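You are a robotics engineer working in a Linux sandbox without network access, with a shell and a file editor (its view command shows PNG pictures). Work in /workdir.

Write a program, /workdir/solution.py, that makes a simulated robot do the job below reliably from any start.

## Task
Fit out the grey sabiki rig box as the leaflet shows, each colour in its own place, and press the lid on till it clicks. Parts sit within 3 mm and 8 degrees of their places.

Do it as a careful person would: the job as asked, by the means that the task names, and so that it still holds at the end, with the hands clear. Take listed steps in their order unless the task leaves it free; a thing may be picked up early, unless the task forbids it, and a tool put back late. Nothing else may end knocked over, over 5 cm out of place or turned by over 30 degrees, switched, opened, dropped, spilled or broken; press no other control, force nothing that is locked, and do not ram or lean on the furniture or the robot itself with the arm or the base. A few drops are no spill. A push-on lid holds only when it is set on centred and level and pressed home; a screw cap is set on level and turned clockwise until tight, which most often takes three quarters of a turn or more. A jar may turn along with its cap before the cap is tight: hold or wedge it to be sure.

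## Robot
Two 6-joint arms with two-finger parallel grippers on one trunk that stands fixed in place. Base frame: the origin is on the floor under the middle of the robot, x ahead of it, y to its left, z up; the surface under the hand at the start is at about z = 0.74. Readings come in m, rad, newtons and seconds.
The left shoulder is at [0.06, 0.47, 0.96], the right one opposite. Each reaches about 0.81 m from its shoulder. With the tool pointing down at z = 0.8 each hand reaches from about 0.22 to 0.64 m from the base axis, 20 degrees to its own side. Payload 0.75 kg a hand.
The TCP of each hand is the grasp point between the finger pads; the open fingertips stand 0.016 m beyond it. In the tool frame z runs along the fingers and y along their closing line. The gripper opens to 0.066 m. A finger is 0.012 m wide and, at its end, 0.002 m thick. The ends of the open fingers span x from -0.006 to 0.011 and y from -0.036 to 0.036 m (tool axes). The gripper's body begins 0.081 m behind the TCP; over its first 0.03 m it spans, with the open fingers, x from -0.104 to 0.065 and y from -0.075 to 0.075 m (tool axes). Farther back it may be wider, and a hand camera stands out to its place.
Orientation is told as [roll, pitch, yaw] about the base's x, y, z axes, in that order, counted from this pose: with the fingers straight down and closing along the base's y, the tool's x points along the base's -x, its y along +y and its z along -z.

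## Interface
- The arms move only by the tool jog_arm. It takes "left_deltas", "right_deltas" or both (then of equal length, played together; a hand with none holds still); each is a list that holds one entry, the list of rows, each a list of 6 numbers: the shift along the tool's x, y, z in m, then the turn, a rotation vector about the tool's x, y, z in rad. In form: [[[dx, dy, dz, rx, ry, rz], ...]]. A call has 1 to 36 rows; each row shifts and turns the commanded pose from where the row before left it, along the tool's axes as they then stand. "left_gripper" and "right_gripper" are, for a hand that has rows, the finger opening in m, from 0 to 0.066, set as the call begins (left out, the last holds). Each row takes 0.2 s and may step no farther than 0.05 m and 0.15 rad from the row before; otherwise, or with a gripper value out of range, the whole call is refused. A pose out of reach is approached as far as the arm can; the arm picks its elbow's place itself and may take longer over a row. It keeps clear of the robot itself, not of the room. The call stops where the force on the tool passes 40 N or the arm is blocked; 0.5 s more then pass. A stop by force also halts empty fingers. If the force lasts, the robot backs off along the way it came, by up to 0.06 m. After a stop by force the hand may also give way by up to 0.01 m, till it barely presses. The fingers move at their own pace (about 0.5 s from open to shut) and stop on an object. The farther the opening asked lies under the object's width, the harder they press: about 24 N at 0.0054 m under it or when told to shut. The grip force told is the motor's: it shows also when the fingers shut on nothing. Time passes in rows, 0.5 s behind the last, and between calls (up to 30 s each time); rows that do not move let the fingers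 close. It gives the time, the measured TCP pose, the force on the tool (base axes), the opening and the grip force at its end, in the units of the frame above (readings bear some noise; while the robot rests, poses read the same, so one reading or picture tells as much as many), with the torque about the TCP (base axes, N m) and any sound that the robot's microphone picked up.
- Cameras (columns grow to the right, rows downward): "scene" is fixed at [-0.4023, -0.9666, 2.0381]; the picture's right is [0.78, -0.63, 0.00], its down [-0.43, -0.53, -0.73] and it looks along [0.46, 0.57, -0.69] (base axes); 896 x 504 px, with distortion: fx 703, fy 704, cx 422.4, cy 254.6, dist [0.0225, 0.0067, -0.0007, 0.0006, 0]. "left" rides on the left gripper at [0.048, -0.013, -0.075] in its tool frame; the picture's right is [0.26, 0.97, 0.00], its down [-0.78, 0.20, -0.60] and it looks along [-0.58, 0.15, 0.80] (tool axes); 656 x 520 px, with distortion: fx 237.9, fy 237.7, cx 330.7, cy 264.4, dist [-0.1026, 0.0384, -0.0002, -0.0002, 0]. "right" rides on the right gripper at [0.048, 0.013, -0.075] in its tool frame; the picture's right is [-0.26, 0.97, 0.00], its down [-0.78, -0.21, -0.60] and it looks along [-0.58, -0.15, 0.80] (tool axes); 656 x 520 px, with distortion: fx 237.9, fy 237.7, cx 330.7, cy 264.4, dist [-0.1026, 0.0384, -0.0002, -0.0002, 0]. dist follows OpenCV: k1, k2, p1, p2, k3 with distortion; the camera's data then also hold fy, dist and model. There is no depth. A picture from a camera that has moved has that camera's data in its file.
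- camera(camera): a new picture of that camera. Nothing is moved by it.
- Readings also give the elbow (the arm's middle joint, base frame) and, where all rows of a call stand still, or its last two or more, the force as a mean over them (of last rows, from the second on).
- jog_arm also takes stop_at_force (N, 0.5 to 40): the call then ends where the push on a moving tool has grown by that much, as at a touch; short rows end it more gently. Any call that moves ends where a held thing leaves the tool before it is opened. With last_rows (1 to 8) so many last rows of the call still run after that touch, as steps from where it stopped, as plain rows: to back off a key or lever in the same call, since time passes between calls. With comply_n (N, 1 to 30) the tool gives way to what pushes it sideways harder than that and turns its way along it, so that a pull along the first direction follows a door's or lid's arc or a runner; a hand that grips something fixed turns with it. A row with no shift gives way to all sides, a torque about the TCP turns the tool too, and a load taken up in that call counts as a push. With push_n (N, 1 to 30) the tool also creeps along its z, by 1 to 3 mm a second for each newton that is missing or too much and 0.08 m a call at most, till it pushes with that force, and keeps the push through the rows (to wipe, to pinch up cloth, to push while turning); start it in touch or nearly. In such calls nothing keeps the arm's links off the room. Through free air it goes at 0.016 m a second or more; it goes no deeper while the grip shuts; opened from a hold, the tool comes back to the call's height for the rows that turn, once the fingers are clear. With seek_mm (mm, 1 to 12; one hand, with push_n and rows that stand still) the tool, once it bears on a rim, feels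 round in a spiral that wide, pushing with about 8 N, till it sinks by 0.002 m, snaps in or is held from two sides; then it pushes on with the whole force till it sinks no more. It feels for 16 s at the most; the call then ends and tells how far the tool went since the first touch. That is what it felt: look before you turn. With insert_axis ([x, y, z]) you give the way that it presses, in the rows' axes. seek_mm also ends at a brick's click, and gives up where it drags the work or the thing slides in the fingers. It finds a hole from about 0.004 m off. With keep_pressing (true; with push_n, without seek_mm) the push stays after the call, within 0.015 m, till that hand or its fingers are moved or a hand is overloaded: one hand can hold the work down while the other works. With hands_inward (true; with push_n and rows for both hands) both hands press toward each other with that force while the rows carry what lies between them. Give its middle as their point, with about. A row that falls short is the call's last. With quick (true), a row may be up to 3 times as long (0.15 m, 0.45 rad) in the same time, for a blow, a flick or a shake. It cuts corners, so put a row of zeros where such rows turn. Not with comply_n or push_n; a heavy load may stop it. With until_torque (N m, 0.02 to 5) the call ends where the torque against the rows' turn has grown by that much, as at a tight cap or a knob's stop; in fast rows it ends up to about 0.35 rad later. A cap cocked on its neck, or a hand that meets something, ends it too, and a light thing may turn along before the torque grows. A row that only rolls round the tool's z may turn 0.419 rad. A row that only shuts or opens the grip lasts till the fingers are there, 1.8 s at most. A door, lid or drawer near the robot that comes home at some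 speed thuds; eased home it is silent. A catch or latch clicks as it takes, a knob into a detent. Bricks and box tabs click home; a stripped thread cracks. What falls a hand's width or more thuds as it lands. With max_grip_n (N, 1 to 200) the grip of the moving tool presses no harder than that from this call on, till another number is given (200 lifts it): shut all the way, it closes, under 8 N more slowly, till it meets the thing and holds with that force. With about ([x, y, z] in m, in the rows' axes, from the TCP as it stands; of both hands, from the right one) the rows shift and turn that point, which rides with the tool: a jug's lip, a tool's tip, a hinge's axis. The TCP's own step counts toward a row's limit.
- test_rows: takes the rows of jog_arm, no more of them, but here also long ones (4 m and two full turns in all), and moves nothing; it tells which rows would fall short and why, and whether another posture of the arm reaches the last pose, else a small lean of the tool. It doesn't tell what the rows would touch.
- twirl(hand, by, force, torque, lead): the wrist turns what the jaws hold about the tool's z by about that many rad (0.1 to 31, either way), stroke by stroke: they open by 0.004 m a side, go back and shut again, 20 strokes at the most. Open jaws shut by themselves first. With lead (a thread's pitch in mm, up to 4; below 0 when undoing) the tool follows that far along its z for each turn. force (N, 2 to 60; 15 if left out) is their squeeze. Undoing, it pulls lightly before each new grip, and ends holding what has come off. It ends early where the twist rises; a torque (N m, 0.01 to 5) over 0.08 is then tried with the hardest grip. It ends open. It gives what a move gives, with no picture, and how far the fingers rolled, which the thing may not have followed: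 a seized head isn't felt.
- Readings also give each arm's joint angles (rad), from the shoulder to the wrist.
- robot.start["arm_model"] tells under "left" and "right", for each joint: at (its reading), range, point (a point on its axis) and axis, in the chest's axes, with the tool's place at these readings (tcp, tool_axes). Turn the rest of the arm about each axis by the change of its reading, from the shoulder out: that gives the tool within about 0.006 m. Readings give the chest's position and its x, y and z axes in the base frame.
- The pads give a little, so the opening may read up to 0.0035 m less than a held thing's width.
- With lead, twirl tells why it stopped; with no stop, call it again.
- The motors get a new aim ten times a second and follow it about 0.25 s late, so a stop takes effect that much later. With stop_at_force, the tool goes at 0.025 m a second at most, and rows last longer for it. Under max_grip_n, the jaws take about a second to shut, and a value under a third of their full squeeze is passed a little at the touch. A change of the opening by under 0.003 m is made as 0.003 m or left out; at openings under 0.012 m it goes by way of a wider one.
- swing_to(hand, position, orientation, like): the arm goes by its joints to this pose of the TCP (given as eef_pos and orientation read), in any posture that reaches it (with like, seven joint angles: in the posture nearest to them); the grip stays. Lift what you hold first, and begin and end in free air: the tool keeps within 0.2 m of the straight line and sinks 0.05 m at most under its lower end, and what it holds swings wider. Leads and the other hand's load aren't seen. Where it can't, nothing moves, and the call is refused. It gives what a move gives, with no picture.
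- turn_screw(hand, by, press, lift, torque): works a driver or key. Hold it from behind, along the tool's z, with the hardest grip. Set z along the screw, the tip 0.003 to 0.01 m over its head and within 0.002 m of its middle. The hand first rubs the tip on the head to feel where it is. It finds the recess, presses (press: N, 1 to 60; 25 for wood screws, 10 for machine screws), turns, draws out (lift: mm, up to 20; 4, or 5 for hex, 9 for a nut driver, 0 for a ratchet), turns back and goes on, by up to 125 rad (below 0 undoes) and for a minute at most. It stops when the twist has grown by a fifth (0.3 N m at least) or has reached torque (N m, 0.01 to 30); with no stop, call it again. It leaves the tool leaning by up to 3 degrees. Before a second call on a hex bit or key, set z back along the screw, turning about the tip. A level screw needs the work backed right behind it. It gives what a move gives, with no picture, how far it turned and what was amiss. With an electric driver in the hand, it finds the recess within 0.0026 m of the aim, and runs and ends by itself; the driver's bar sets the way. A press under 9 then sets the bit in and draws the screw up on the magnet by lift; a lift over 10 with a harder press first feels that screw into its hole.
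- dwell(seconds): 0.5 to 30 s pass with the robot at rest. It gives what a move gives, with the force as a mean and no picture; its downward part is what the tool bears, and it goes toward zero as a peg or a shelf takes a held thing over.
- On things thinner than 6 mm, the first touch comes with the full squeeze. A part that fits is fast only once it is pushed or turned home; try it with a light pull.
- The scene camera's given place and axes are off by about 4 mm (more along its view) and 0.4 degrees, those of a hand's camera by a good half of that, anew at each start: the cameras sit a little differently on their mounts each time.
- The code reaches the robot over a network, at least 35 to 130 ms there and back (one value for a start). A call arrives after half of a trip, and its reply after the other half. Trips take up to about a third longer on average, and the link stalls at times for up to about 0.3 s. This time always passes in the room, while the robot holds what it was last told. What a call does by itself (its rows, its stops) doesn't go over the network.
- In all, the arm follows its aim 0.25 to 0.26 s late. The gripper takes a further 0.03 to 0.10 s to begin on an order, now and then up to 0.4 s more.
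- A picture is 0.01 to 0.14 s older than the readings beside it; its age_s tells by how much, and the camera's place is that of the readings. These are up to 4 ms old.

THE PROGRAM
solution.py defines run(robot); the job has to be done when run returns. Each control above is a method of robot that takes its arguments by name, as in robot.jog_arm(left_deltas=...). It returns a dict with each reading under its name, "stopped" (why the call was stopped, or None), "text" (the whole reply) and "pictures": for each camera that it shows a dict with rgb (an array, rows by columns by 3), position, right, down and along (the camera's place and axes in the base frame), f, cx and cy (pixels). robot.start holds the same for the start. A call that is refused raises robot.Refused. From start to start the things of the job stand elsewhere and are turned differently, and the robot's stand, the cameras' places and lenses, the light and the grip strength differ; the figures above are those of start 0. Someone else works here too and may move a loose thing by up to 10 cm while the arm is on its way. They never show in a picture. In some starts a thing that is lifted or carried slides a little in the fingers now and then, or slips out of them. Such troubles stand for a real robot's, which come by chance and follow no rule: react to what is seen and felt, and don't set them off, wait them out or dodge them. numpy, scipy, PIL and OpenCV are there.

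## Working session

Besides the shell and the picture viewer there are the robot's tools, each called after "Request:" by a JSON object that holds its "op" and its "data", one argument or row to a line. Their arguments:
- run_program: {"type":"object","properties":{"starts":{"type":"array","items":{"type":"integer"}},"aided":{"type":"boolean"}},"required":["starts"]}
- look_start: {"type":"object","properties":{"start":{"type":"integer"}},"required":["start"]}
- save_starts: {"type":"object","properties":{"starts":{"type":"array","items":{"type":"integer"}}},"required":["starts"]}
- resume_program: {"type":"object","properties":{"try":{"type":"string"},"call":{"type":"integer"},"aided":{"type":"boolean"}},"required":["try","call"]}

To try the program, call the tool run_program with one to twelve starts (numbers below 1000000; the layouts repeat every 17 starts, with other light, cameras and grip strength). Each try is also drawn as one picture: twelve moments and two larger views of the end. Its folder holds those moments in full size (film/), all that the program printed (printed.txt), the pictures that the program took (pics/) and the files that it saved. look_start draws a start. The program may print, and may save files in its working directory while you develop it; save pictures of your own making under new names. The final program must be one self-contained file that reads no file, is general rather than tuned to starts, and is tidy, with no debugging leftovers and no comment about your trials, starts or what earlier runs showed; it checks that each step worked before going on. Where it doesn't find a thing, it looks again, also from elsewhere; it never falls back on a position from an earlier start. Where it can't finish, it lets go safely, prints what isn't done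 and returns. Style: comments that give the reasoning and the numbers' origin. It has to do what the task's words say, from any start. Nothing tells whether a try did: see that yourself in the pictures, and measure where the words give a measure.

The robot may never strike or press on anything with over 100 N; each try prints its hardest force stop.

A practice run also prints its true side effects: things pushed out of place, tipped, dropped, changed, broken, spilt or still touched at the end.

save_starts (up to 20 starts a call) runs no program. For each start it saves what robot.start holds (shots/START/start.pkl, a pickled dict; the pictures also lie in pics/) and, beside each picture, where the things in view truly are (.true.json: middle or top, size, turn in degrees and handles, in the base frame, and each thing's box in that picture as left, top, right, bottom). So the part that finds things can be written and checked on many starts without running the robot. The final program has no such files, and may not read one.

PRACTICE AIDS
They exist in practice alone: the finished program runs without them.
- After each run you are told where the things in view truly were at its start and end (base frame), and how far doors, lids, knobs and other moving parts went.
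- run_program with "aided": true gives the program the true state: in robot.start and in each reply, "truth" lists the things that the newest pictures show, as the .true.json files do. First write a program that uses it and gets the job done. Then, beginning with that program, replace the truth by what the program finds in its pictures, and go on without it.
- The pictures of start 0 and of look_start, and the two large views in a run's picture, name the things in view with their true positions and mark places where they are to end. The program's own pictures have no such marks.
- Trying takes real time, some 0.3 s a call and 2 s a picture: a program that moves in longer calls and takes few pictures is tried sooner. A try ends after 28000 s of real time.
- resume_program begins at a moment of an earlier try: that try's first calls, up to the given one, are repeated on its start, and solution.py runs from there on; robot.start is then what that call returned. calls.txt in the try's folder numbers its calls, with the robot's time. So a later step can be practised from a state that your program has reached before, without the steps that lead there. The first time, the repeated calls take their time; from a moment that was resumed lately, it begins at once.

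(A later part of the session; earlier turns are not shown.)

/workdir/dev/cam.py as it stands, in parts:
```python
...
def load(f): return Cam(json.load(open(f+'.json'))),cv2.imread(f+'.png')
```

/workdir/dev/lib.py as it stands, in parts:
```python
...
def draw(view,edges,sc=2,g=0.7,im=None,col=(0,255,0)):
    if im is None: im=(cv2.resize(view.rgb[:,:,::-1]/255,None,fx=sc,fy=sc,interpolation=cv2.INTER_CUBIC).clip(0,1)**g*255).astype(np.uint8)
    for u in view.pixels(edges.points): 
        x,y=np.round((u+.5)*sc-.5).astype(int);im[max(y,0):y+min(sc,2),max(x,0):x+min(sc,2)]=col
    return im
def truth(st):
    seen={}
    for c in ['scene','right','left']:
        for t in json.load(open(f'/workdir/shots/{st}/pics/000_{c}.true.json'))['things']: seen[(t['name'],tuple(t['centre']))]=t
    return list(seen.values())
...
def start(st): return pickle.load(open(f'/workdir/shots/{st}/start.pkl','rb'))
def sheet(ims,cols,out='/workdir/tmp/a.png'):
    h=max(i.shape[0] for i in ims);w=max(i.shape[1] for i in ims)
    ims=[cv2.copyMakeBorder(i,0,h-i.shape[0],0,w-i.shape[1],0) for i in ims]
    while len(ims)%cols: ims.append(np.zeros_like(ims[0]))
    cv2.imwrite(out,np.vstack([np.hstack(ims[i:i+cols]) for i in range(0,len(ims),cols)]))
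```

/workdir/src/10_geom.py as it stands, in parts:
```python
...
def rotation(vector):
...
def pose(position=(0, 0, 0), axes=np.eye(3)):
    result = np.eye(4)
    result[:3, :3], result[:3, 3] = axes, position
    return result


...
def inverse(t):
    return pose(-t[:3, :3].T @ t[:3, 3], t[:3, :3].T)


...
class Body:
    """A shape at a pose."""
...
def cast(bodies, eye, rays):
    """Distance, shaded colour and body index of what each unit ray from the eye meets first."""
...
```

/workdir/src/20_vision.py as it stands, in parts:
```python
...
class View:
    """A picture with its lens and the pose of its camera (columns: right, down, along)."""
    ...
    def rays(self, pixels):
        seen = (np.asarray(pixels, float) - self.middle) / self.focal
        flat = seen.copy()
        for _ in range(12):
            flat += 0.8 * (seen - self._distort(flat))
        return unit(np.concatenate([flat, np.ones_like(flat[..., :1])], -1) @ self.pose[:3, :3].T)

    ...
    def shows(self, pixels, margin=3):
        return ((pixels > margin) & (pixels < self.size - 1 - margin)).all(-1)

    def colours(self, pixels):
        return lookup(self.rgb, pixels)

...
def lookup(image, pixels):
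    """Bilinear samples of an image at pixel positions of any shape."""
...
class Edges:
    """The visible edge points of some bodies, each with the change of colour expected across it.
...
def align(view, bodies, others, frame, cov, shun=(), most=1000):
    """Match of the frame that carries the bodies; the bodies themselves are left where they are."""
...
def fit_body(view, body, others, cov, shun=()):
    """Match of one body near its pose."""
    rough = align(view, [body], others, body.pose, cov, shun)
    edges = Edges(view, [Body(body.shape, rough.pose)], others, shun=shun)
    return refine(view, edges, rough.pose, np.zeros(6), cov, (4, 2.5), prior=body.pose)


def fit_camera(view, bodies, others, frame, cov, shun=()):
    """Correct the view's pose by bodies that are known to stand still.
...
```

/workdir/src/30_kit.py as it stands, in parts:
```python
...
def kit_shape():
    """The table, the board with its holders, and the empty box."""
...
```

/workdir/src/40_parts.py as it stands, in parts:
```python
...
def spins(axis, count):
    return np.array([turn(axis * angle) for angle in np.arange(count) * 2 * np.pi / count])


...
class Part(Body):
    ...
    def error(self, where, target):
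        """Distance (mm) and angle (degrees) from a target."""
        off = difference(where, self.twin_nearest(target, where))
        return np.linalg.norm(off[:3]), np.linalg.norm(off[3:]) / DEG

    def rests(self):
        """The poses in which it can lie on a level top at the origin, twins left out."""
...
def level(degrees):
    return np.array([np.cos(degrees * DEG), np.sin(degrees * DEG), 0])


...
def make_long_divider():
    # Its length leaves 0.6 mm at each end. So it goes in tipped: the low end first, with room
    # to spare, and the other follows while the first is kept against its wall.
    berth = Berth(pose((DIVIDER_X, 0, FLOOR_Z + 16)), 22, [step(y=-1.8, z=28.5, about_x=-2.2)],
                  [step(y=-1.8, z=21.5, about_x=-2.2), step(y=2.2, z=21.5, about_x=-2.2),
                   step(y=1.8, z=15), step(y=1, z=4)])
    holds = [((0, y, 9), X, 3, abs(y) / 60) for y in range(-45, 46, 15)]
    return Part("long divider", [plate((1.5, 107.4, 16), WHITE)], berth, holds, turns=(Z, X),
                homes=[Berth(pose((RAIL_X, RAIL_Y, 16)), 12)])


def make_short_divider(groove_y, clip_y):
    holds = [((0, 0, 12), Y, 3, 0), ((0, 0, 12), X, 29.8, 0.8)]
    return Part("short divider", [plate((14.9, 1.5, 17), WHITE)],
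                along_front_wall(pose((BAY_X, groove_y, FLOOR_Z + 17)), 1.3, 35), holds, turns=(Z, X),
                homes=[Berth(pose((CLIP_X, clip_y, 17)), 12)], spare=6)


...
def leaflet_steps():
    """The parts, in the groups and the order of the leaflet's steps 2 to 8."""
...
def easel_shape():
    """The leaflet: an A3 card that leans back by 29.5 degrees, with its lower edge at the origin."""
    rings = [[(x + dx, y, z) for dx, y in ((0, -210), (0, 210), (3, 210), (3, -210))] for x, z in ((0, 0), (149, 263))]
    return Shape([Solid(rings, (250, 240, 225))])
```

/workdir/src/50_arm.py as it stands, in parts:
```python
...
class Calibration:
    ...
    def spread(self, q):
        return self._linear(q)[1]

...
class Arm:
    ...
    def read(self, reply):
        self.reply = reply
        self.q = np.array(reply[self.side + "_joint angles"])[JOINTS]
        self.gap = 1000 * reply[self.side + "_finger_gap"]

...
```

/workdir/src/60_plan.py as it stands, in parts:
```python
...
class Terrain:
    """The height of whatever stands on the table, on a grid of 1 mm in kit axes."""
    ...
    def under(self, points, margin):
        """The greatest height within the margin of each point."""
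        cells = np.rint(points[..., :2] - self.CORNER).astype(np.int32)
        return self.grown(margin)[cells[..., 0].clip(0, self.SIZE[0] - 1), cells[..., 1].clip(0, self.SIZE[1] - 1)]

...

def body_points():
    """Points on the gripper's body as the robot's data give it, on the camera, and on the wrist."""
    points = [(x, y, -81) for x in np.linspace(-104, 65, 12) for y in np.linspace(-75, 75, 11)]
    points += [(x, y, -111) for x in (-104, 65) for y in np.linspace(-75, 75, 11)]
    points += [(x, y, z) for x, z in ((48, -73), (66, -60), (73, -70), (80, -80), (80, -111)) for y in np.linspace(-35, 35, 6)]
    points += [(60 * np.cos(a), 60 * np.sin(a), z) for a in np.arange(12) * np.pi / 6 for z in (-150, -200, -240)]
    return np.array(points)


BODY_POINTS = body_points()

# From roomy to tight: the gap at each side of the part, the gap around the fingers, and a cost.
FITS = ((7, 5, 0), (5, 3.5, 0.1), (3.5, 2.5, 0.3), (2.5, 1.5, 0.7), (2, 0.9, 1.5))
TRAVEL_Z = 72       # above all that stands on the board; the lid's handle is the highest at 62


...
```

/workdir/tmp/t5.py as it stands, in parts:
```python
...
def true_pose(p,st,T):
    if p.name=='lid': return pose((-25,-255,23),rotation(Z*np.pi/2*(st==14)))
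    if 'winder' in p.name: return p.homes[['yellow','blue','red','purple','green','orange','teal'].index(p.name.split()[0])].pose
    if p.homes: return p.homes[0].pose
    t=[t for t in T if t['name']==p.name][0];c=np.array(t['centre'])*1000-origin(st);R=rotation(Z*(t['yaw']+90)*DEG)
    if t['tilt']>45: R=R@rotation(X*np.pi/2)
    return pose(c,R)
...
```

View /workdir/tmp/a.png

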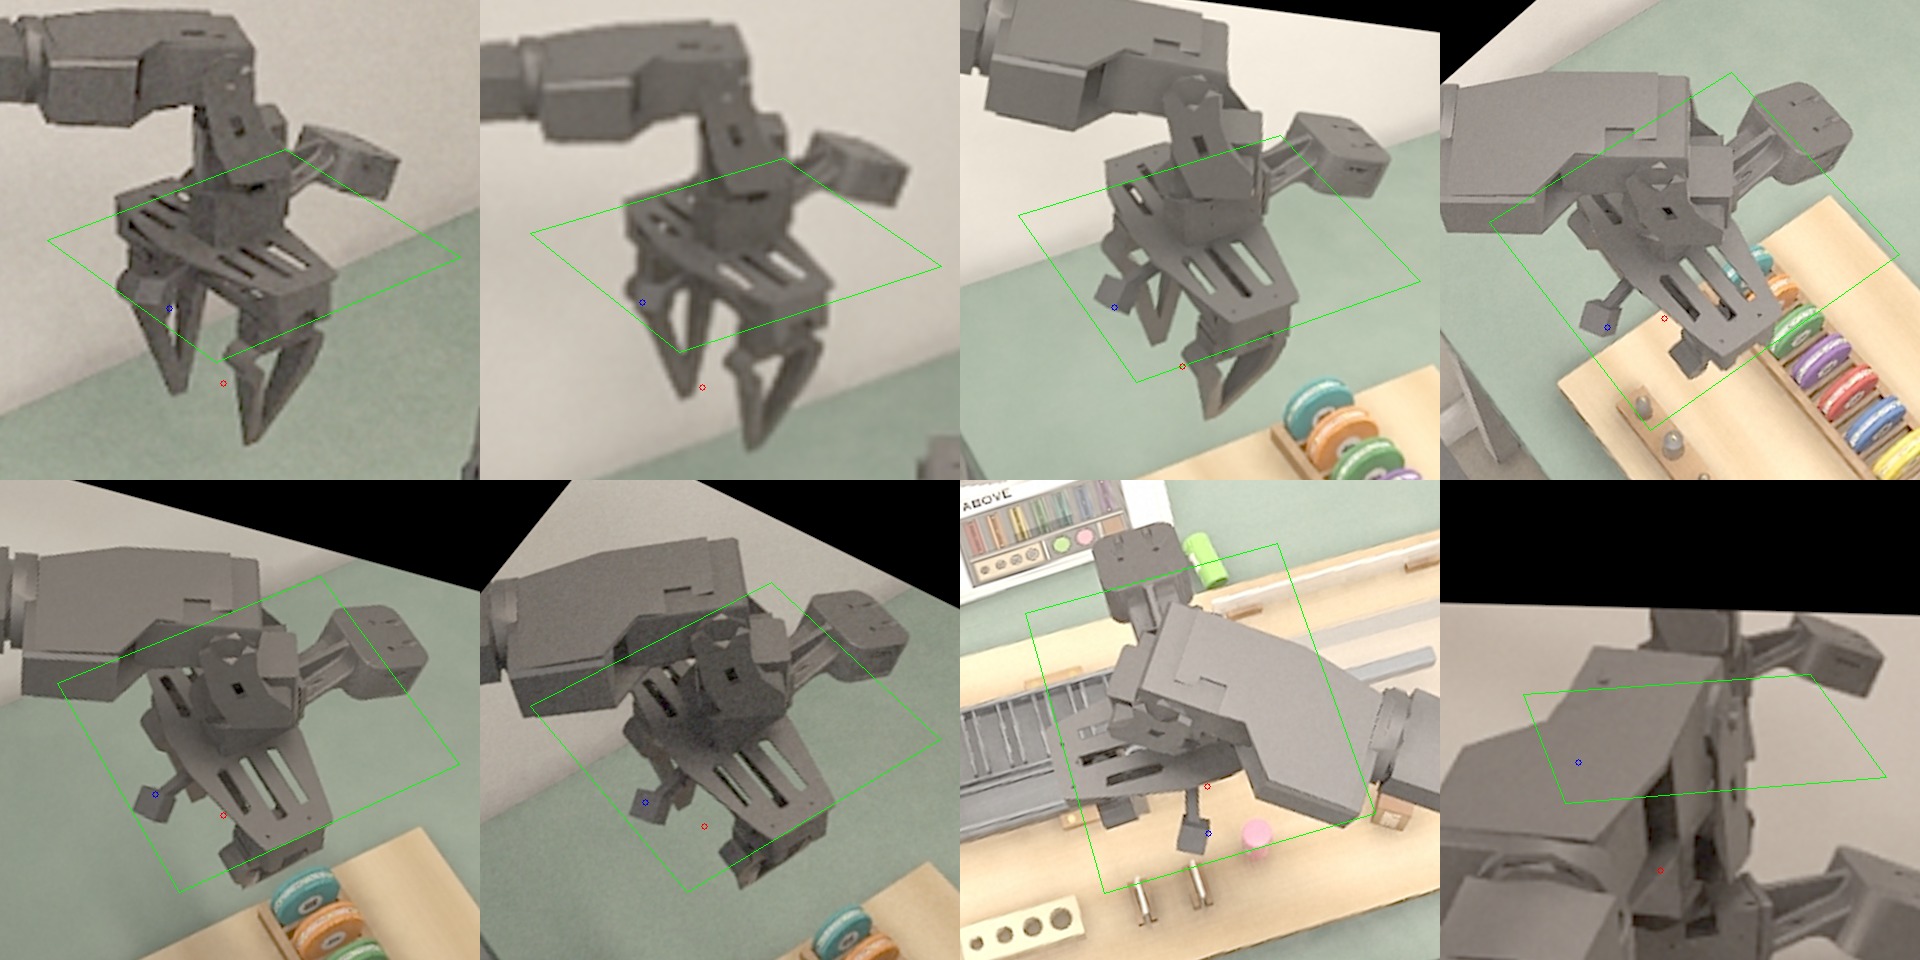

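```bash
cd /workdir; python3 - <<'E'
s=open('src/60_plan.py').read()
a=s.index('def body_points');b=s.index('BODY_POINTS = ')
s=s[:a]+'''def body_points():
    """Points on the gripper's body, within the robot's data and as the scene camera shows it.

    The fingers' rail is wide but shallow; the camera stands out in front and a narrow housing behind.
    """
    points = [(x, y, z) for x, z in ((-32, -111), (-32, -81), (-16, -81), (0, -81), (16, -81), (32, -81), (32, -111))
              for y in np.linspace(-75, 75, 11)]
    points += [(x, y, z) for x, z in ((42, -74), (58, -66), (68, -76), (68, -95)) for y in np.linspace(-28, 28, 5)]
    points += [(x, y, z) for x, z in ((-62, -110), (-76, -104), (-90, -98), (-104, -92), (-110, -104), (-116, -118))
               for y in np.linspace(-24, 24, 4)]
    points += [(60 * np.cos(a), 60 * np.sin(a), z) for a in np.arange(12) * np.pi / 6 for z in (-150, -200, -240)]
    return np.array(points)


'''+s[b:]
open('src/60_plan.py','w').write(s)
s=open('src/40_parts.py').read()
s=s.replace("holds = [((0, 0, 12), Y, 3, 0), ((0, 0, 12), X, 29.8, 0.8)]","holds = [((0, 0, 12.5), Y, 3, 0), ((0, 0, 12.5), X, 29.8, 0.8)]").replace("12)], spare=6)","12)], spare=7)")
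s=s.replace("for y in range(-45, 46, 15)]","for y in range(-60, 61, 15)]")
open('src/40_parts.py','w').write(s)
E
python3 tmp/t5.py $(seq 0 16) > tmp/plan.txt; grep -E "start|NONE|\|.*\||rack|long|lid" tmp/plan.txt | grep -v winder | cut -c1-200
```

```text
start 0
  sinker rack      0.1s  | l 0.1 w30 c0.0 t8u e1.14 o44 > t8u e0.85 o44
  long divider     0.1s  | r 0.1 w3 c0.0 t8u e1.26 o17 > t8u e0.87 o17
  snap carton      0.3s  NONE
  lid              0.1s  | r 0.2 w13 c0.0 t15u e1.60 o27 > t15u e0.93 o27
start 1
  sinker rack      0.1s  | l 0.0 w30 c0.0 t0d e1.71 o44 > t0d e1.22 o44
  long divider     0.1s  | r 0.9 w3 c0.5 t23u e1.23 o17 > t23u e0.74 o17
  lid              0.1s  | r 0.8 w13 c0.0 t38u e0.92 o27 > t38u e0.78 o27
start 2
  sinker rack      0.1s  | l 0.0 w30 c0.0 t0d e1.33 o44 > t0d e0.95 o44
  long divider     0.1s  | r 0.3 w3 c0.0 t23u e1.27 o17 > t23u e0.89 o17
  lid              0.1s  | r 0.4 w13 c0.0 t22u e1.37 o27 > t22u e0.77 o27
start 3
  sinker rack      0.1s  | l 0.1 w30 c0.0 t0d e1.45 o44 > t0d e0.95 o44
  long divider     0.1s  | r 0.3 w3 c0.0 t23u e1.27 o17 > t23u e0.89 o17
  green bead tube  0.6s  | r 3.9 w22 c0.0 t22u e0.91 o36 > t22u e1.52 o36[-136. -135.   11.] | l 1.6 w22 c0.0 t45u e0.93 o36 > t45d e0.79 o36
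  lid              0.1s  | r 0.4 w13 c0.0 t22u e1.37 o27 > t22u e0.77 o27
start 4
  sinker rack      0.1s  | l 0.1 w30 c0.0 t0d e1.47 o44 > t0d e0.95 o44
  long divider     0.1s  | r 0.3 w3 c0.0 t23u e1.27 o17 > t23u e0.89 o17
  pink bead tube   0.7s  NONE
  lid              0.1s  | r 0.4 w13 c0.0 t22u e1.37 o27 > t22u e0.77 o27
start 5
  sinker rack      0.1s  | l 0.0 w30 c0.0 t0d e1.51 o44 > t0d e0.95 o44
  long divider     0.1s  | r 0.3 w3 c0.0 t23u e1.27 o17 > t23u e0.89 o17
  lid              0.1s  | r 0.4 w13 c0.0 t22u e1.37 o27 > t22u e0.78 o27
start 6
  sinker rack      0.1s  | l 0.0 w30 c0.0 t0d e1.43 o44 > t0d e0.95 o44
  long divider     0.1s  | r 0.3 w3 c0.0 t23u e1.27 o17 > t23u e0.89 o17
  lid              0.1s  | r 0.4 w13 c0.0 t22u e1.37 o27 > t22u e0.78 o27
start 7
  sinker rack      0.1s  | l 0.1 w30 c0.0 t0d e0.97 o44 > t0d e1.00 o44
  long divider     0.1s  | r 0.3 w3 c0.0 t23u e1.27 o17 > t23u e0.89 o17
  lid              0.1s  | r 0.4 w13 c0.0 t22u e1.37 o27 > t22u e0.78 o27
start 8
  sinker rack      0.1s  | l 0.0 w30 c0.0 t0d e1.71 o44 > t0d e1.22 o44
  long divider     0.1s  | r 0.9 w3 c0.5 t23u e1.23 o17 > t23u e0.74 o17
  lid              0.1s  | r 0.8 w13 c0.0 t38u e0.92 o27 > t38u e0.78 o27
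start 9
  sinker rack      0.1s  | l 0.0 w30 c0.0 t0d e1.25 o44 > t0d e0.95 o44
  long divider     0.1s  | r 0.3 w3 c0.0 t23u e1.27 o17 > t23u e0.89 o17
  lid              0.1s  | r 0.4 w13 c0.0 t22u e1.37 o27 > t22u e0.77 o27
start 10
  sinker rack      0.1s  | l 0.1 w30 c0.0 t0d e1.77 o44 > t0d e1.22 o44
  long divider     0.1s  | r 0.9 w3 c0.5 t23u e1.23 o17 > t23u e0.74 o17
  lid              0.1s  | r 0.8 w13 c0.0 t38u e0.92 o27 > t38u e0.78 o27
start 11
  sinker rack      0.1s  | l 0.0 w30 c0.0 t0d e1.43 o44 > t0d e0.95 o44
  long divider     0.1s  | r 0.3 w3 c0.0 t23u e1.27 o17 > t23u e0.89 o17
  lid              0.1s  | r 0.4 w13 c0.0 t22u e1.38 o27 > t22u e0.78 o27
start 12
  sinker rack      0.1s  | l 0.0 w30 c0.0 t0d e1.23 o44 > t0d e0.95 o44
  long divider     0.1s  | r 0.3 w3 c0.0 t23u e1.27 o17 > t23u e0.89 o17
  lid              0.1s  | r 0.4 w13 c0.0 t22u e1.37 o27 > t22u e0.77 o27
start 13
  sinker rack      0.1s  | l 0.0 w30 c0.0 t0d e1.51 o44 > t0d e0.95 o44
  long divider     0.1s  | r 0.3 w3 c0.0 t23u e1.27 o17 > t23u e0.89 o17
  lid              0.1s  | r 0.4 w13 c0.0 t22u e1.37 o27 > t22u e0.78 o27
start 14
  sinker rack      0.1s  | l 0.3 w30 c0.0 t0d e1.51 o37 > t0d e0.95 o44
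  long divider     0.1s  NONE
  lid              0.1s  | r 0.4 w13 c0.0 t23u e1.20 o27 > t23u e0.77 o27
start 15
  sinker rack      0.1s  | l 0.0 w30 c0.0 t0d e1.54 o44 > t0d e0.93 o44
  long divider     0.1s  | r 2.0 w3 c1.0 t30u e0.97 o17 > t30u e0.73 o17
  lid              0.1s  | r 1.9 w13 c0.8 t45u e1.64 o27 > t45u e0.72 o27
start 16
  sinker rack      0.1s  | l 0.0 w30 c0.0 t0d e1.51 o44 > t0d e0.95 o44
  long divider     0.1s  | r 0.3 w3 c0.0 t23u e1.27 o17 > t23u e0.89 o17
  green bead tube  0.9s  | r 4.5 w21 c0.3 t21u e0.83 o31 > t21u e1.85 o31[-136. -135.   11.] | l 1.6 w22 c0.0 t45u e1.21 o36 > t45d e0.80 o36
  lid              0.1s  | r 0.4 w13 c0.0 t22u e1.38 o27 > t22u e0.78 o27
```

```bash
cd /workdir; cat > src/70_find.py <<'E'
# ------------------------------------------------------------------ finding things

def locate_kit(view, kit):
    """The kit's pose in the base frame from the scene camera, or None. The view is left in kit axes."""
    # It lies within the arms' reach on the table, whose top is at 740 mm, and faces the robot.
    seeds = [pose((450, y, 740 - TABLE_Z), rotation(Z * yaw * DEG)) for y in (0, -90, 90) for yaw in range(-30, 31, 10)]
    view.pose = view.told
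    best = max((align(view, [Body(kit.shape, seed)], [], seed, spread((60, 60, 5), (0.3, 0.3, 4))) for seed in seeds),
               key=lambda match: match.score)
    view.pose = inverse(best.pose) @ view.told
    if fit_camera(view, [kit], [], np.eye(4), spread(6, 0.5)).score < 0.25:
        return None
    return view.told @ inverse(view.pose)


def locate_easel(view, kit):
    """The leaflet's easel, which stands somewhere behind the board, or None."""
    shape = easel_shape()
    best = max((fit_body(view, Body(shape, pose((165, y, TABLE_Z + 1))), [kit], spread((25, 40, 0.5), (0.1, 0.3, 6)))
                for y in (-120, -40, 40, 120)), key=lambda match: match.score)
    return Body(shape, best.pose) if best.score > 0.35 else None


class Tints:
    """Tells how much the pixels of a view look like a colour, in the light that the known bodies are seen in."""

    PITCH = 6       # px between the rays that sample the known bodies

    def __init__(self, view, bodies):
        self.view = view
        columns, rows = (np.arange(self.PITCH // 2, size, self.PITCH) for size in view.size)
        pixels = np.stack(np.meshgrid(columns, rows), -1)
        _, colour, owner = cast(bodies, view.eye, view.rays(pixels.reshape(-1, 2)))
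        seen = view.colours(pixels.reshape(-1, 2))
        plain = (owner == 0) & (colour.sum(1) > 300)
        self.gain = np.median(seen[plain] / colour[plain], 0) if plain.sum() > 30 else np.ones(3)
        self.logs = np.log(cv2.GaussianBlur(view.rgb, (0, 0), 0.7) + DARK)
        self.expected = np.log(colour * self.gain + DARK).reshape(pixels.shape[:2] + (3,))

    def _likeness(self, logs, colour):
        ratio = logs - np.log(np.minimum(self.gain * colour, 255) + DARK).astype(np.float32)
        shade = ratio.mean(-1)
        tint = ((ratio - shade[..., None]) ** 2).sum(-1)
        # Shadows and side faces are darker by up to half; strong colours vary the most in their tint.
        width = 0.1 + 0.12 * np.log(colour + DARK).std()
        return 1 / (1 + tint / width ** 2 + ((shade + 0.2) / 0.45) ** 2) ** 1.5

    def like(self, colour):
        return self._likeness(self.logs, colour)

    def new(self, colour):
        """The likeness, played down where a known body of that colour is expected."""
        known = cv2.resize(self._likeness(self.expected, colour), tuple(self.view.size), interpolation=cv2.INTER_LINEAR)
        return self.like(colour) * (1 - 0.6 * known)


def probes(part):
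    """Points (part axes) that should show each of its colours, and points around it that should not."""
    main = part.shape.solids[0]
    if part.axis is None:
        middle, half = main.centre, np.abs(main.corners - main.centre).max(0)
        outline = np.array(list(itertools.product((-1, 1), repeat=3)) + [-X, X, -Y, Y, -Z, Z], float)
    else:
        middle, half = np.zeros(3), part.half
        outline = np.array([level(a + 30 * z) + z * Z for z in (-1, 0, 1) for a in range(0, 360, 72)])
    groups = [(part.colour, 1.0, middle + outline * np.maximum(half - 2.5, 0.6 * half)),
              (part.colour, -0.5, middle + outline * (half + 7))]
    marks = [solid for solid in part.shape.solids if np.ptp(solid.corners[:, 2]) < 2]
    if marks:
        groups.append((marks[0].colour, 1.0, np.array([mark.centre for mark in marks])))
    return groups


def colour_scores(tints, part, places, axes, maps):
    """How well the colours fit the part at each of many places, with these axes."""
    score = 0
    for (_, weight, points), image in zip(probes(part), maps):
        placed = places[:, None] + (points @ axes.T).astype(np.float32)
        pixels = tints.view.pixels(placed)
        score = score + weight * (lookup(image, pixels) * tints.view.shows(pixels, 0)).mean(1)
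    return score


def colour_maps(tints, part):
    return [tints.new(colour) if weight > 0 else tints.like(colour) for colour, weight, _ in probes(part)]


def guesses(tints, part, terrain, count):
    """The likeliest few poses of a part that lies anywhere on the table, going by its colours."""
    view, maps = tints.view, colour_maps(tints, part)
    xs, ys = np.arange(-245, 260, 4.0), np.arange(-480, 480, 4.0)
    ground = np.stack(np.meshgrid(xs, ys, 0.0), -1).reshape(-1, 3)
    ground[:, 2] = terrain.under(ground, 2)
    ground = ground[(ground[:, 2] < 60) & ((ground - view.eye) @ view.pose[:3, 2] > 20)]
    found = []
    for rest in part.rests():
        places = (ground + rest[:3, 3]).astype(np.float32)
        # First only the places whose middle has the right colour; for the rack, those near one of its holes.
        telling = cv2.dilate(maps[2], np.ones((9, 9))) * cv2.blur(maps[0], (9, 9)) if len(maps) > 2 else cv2.blur(maps[0], (3, 3))
        heart = view.pixels(places + rest[:3, :3] @ probes(part)[-1 if len(maps) > 2 else 0][2][:2 if len(maps) > 2 else None].mean(0) * (len(maps) < 3))
        places = places[np.argsort(-lookup(telling, heart) * view.shows(heart))[:1200]]
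        upright_round = part.axis is not None and abs(rest[2, 2]) > 0.9
        for spin in spins(Z, 1 if upright_round else 36):
            axes = (spin @ rest)[:3, :3]
            score = colour_scores(tints, part, places, axes, maps)
            found += [(score[i], pose(places[i], axes)) for i in np.argsort(-score)[:12]]
    best = []
    for score, where in sorted(found, key=lambda item: -item[0]):
        rivals = [part.error(where, other) for other in best]
        if all(distance > 12 or angle > 25 for distance, angle in rivals) and sum(d < 25 for d, _ in rivals) < 4:
            best.append(where)
            if len(best) == count:
                break
    return best


def resting(shift, yaw, lean=0.5, height=0.4):
    """The covariance of a part that stands on something level."""
    return spread((shift, shift, height), (lean, lean, yaw))


def search(view, tints, part, others, terrain, shun=()):
    """The best match for a part anywhere in the view, or None."""
    matches = [fit_body(view, Body(part.shape, where), others, resting(4, 8), shun)
               for where in guesses(tints, part, terrain, 8)]
    return max(matches, key=lambda match: match.score * min(match.count / 40, 1), default=None)


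E
cat > tmp/t7.py <<'E'
exec(open('dev/lib.py').read())
exec(open('tmp/t5.py').read().split('if __name__')[0].split('class Rob: pass')[1])
K=Body(kit_shape());SP=pickle.load(open('tmp/scene_poses.pkl','rb'));ims=[];out={}
for st in map(int,sys.argv[1:]):
    v=View(start(st)['pictures']['scene']);v.pose=SP[st];T=truth(st);t=time.time()
    E=locate_easel(v,K);P=[p for g in leaflet_steps() for p in g]
    fixed=[p for p in P if p.homes]
    for p in fixed: p.pose=true_pose(p,st,T)
    B=[K,E]+fixed;ter=Terrain(B);ti=Tints(v,B);print(st,'gain',ti.gain,'%.1f'%(time.time()-t));im=None
    for p in P:
        if p.homes: continue
        t=time.time();m=search(v,ti,p,B,ter);tp=true_pose(p,st,T)
        print('   %-16s %.2f %3d'%(p.name,m.score,m.count),m.pose[:3,3].round(),np.round(p.error(m.pose,tp),1),m.pose[:3,2].round(2),'%.1fs'%(time.time()-t));out[st,p.name]=m.pose
        im=draw(v,Edges(v,[Body(p.shape,m.pose)],B),2,im=im)
    u=v.pixels(np.array([-50,-130,0.]))*2;x,y=max(int(u[0])-300,0),max(int(u[1])-250,0);ims.append(im[y:y+500,x:x+600])
sheet(ims,3);pickle.dump(out,open('tmp/found.pkl','wb'))
E
python3 tmp/t7.py 0 3 4 14 15 16
```

```text
0 gain [0.88 0.8  0.82] 2.4
   sinker rack      0.32 100 [-194.  -42.   15.] [119.3  90.2] [-1.  0. -0.] 1.0s
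   snap carton      0.36  41 [-166.  256.   25.] [606.  170.6] [ 0.05 -1.    0.  ] 0.7s
   pink bead tube   0.67  36 [-137. -229.   23.] [0.9 0.2] [-0. -0.  1.] 0.7s
   green bead tube  0.64  35 [  80. -117.   24.] [2.1 0.2] [-0. -0.  1.] 0.4s
   lid              0.27 191 [-150. -117.   53.] [188.9  95.4] [ 0.81 -0.59  0.  ] 1.4s
3 gain [0.77 0.75 0.81] 2.0
   sinker rack      0.23  89 [76. 76. 15.] [240.2  57.6] [-0. -0.  1.] 1.4s
   snap carton      0.46  49 [-128. -113.   24.] [25.   6.5] [0. 0. 1.] 1.4s
   pink bead tube   0.62  33 [-90. -95.  23.] [2.2 0.2] [-0. -0.  1.] 1.1s
   green bead tube  0.32  37 [  87. -242.   43.] [71.2 85.8] [ 0.97 -0.25 -0.  ] 0.8s
   lid              0.30 261 [ -25. -255.   23.] [0.2 0.2] [ 0. -0.  1.] 1.8s
4 gain [0.77 0.84 0.96] 2.4
   sinker rack      0.32  81 [-159.  298.   27.] [245.8 180. ] [ 0. -0. -1.] 2.0s
   snap carton      0.46  52 [-161.  219.   25.] [470.3 106.9] [ 0.01 -1.   -0.  ] 0.9s
   pink bead tube   0.72  36 [131. -86.  -7.] [ 1.4 90.7] [ 0.95  0.32 -0.  ] 0.6s
   green bead tube  0.74  37 [ 131. -267.    6.] [0.9 0.3] [-0. -0.  1.] 0.8s
   lid              0.11 330 [-193. -234.    5.] [170.7  44.2] [-0. -0.  1.] 2.5s
14 gain [0.81 0.8  0.82] 1.8
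   sinker rack      0.33  97 [-114.   20.   15.] [ 60.5 175.4] [0.99 0.11 0.  ] 2.0s
   snap carton      0.43  61 [-140.  -96.   24.] [ 1.6 88.2] [0. 0. 1.] 2.1s
   pink bead tube   0.52  43 [ 197. -141.   20.] [365.7  90. ] [-0.11  0.99 -0.  ] 1.3s
   green bead tube  0.56  42 [-145. -144.   23.] [1.1 0.4] [-0. -0.  1.] 1.3s
   lid              0.21 366 [-228. -379.   35.] [238.1  91.3] [-0.35  0.94  0.01] 2.1s
15 gain [1.08 1.12 1.16] 2.3
   sinker rack      0.23 120 [-100.   86.   15.] [41.3 94.7] [ 0.84 -0.55  0.  ] 2.3s
   snap carton      0.41  70 [ 179. -133.   41.] [300.1 111.3] [-0.05 -1.   -0.  ] 1.4s
   pink bead tube   0.57  63 [ 139. -222.   23.] [323.1  90. ] [-0.11 -0.99  0.  ] 0.9s
   green bead tube  0.18  51 [-28. 285.  63.] [447.8  90. ] [-0.99 -0.1  -0.  ] 0.8s
   lid              0.27 219 [ 161. -194.   55.] [198.7 179.7] [ 0.    0.01 -1.  ] 2.2s
16 gain [1.16 1.19 1.24] 2.2
   sinker rack      0.89 181 [-140.   75.   15.] [0.4 0.2] [ 0. -0.  1.] 2.8s
   snap carton      0.37  63 [-147.  -26.   36.] [207.9  58.1] [-0.  0.  1.] 1.5s
   pink bead tube   0.50  40 [-122. -118.   23.] [0.6 0.1] [ 0. -0.  1.] 1.2s
   green bead tube  0.46  51 [ 136. -154.   -7.] [ 0.7 91.1] [0.99 0.15 0.  ] 1.2s
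   lid              0.28 259 [-57. 316.  53.] [573.  119.9] [ 0.  1. -0.] 2.4s
```

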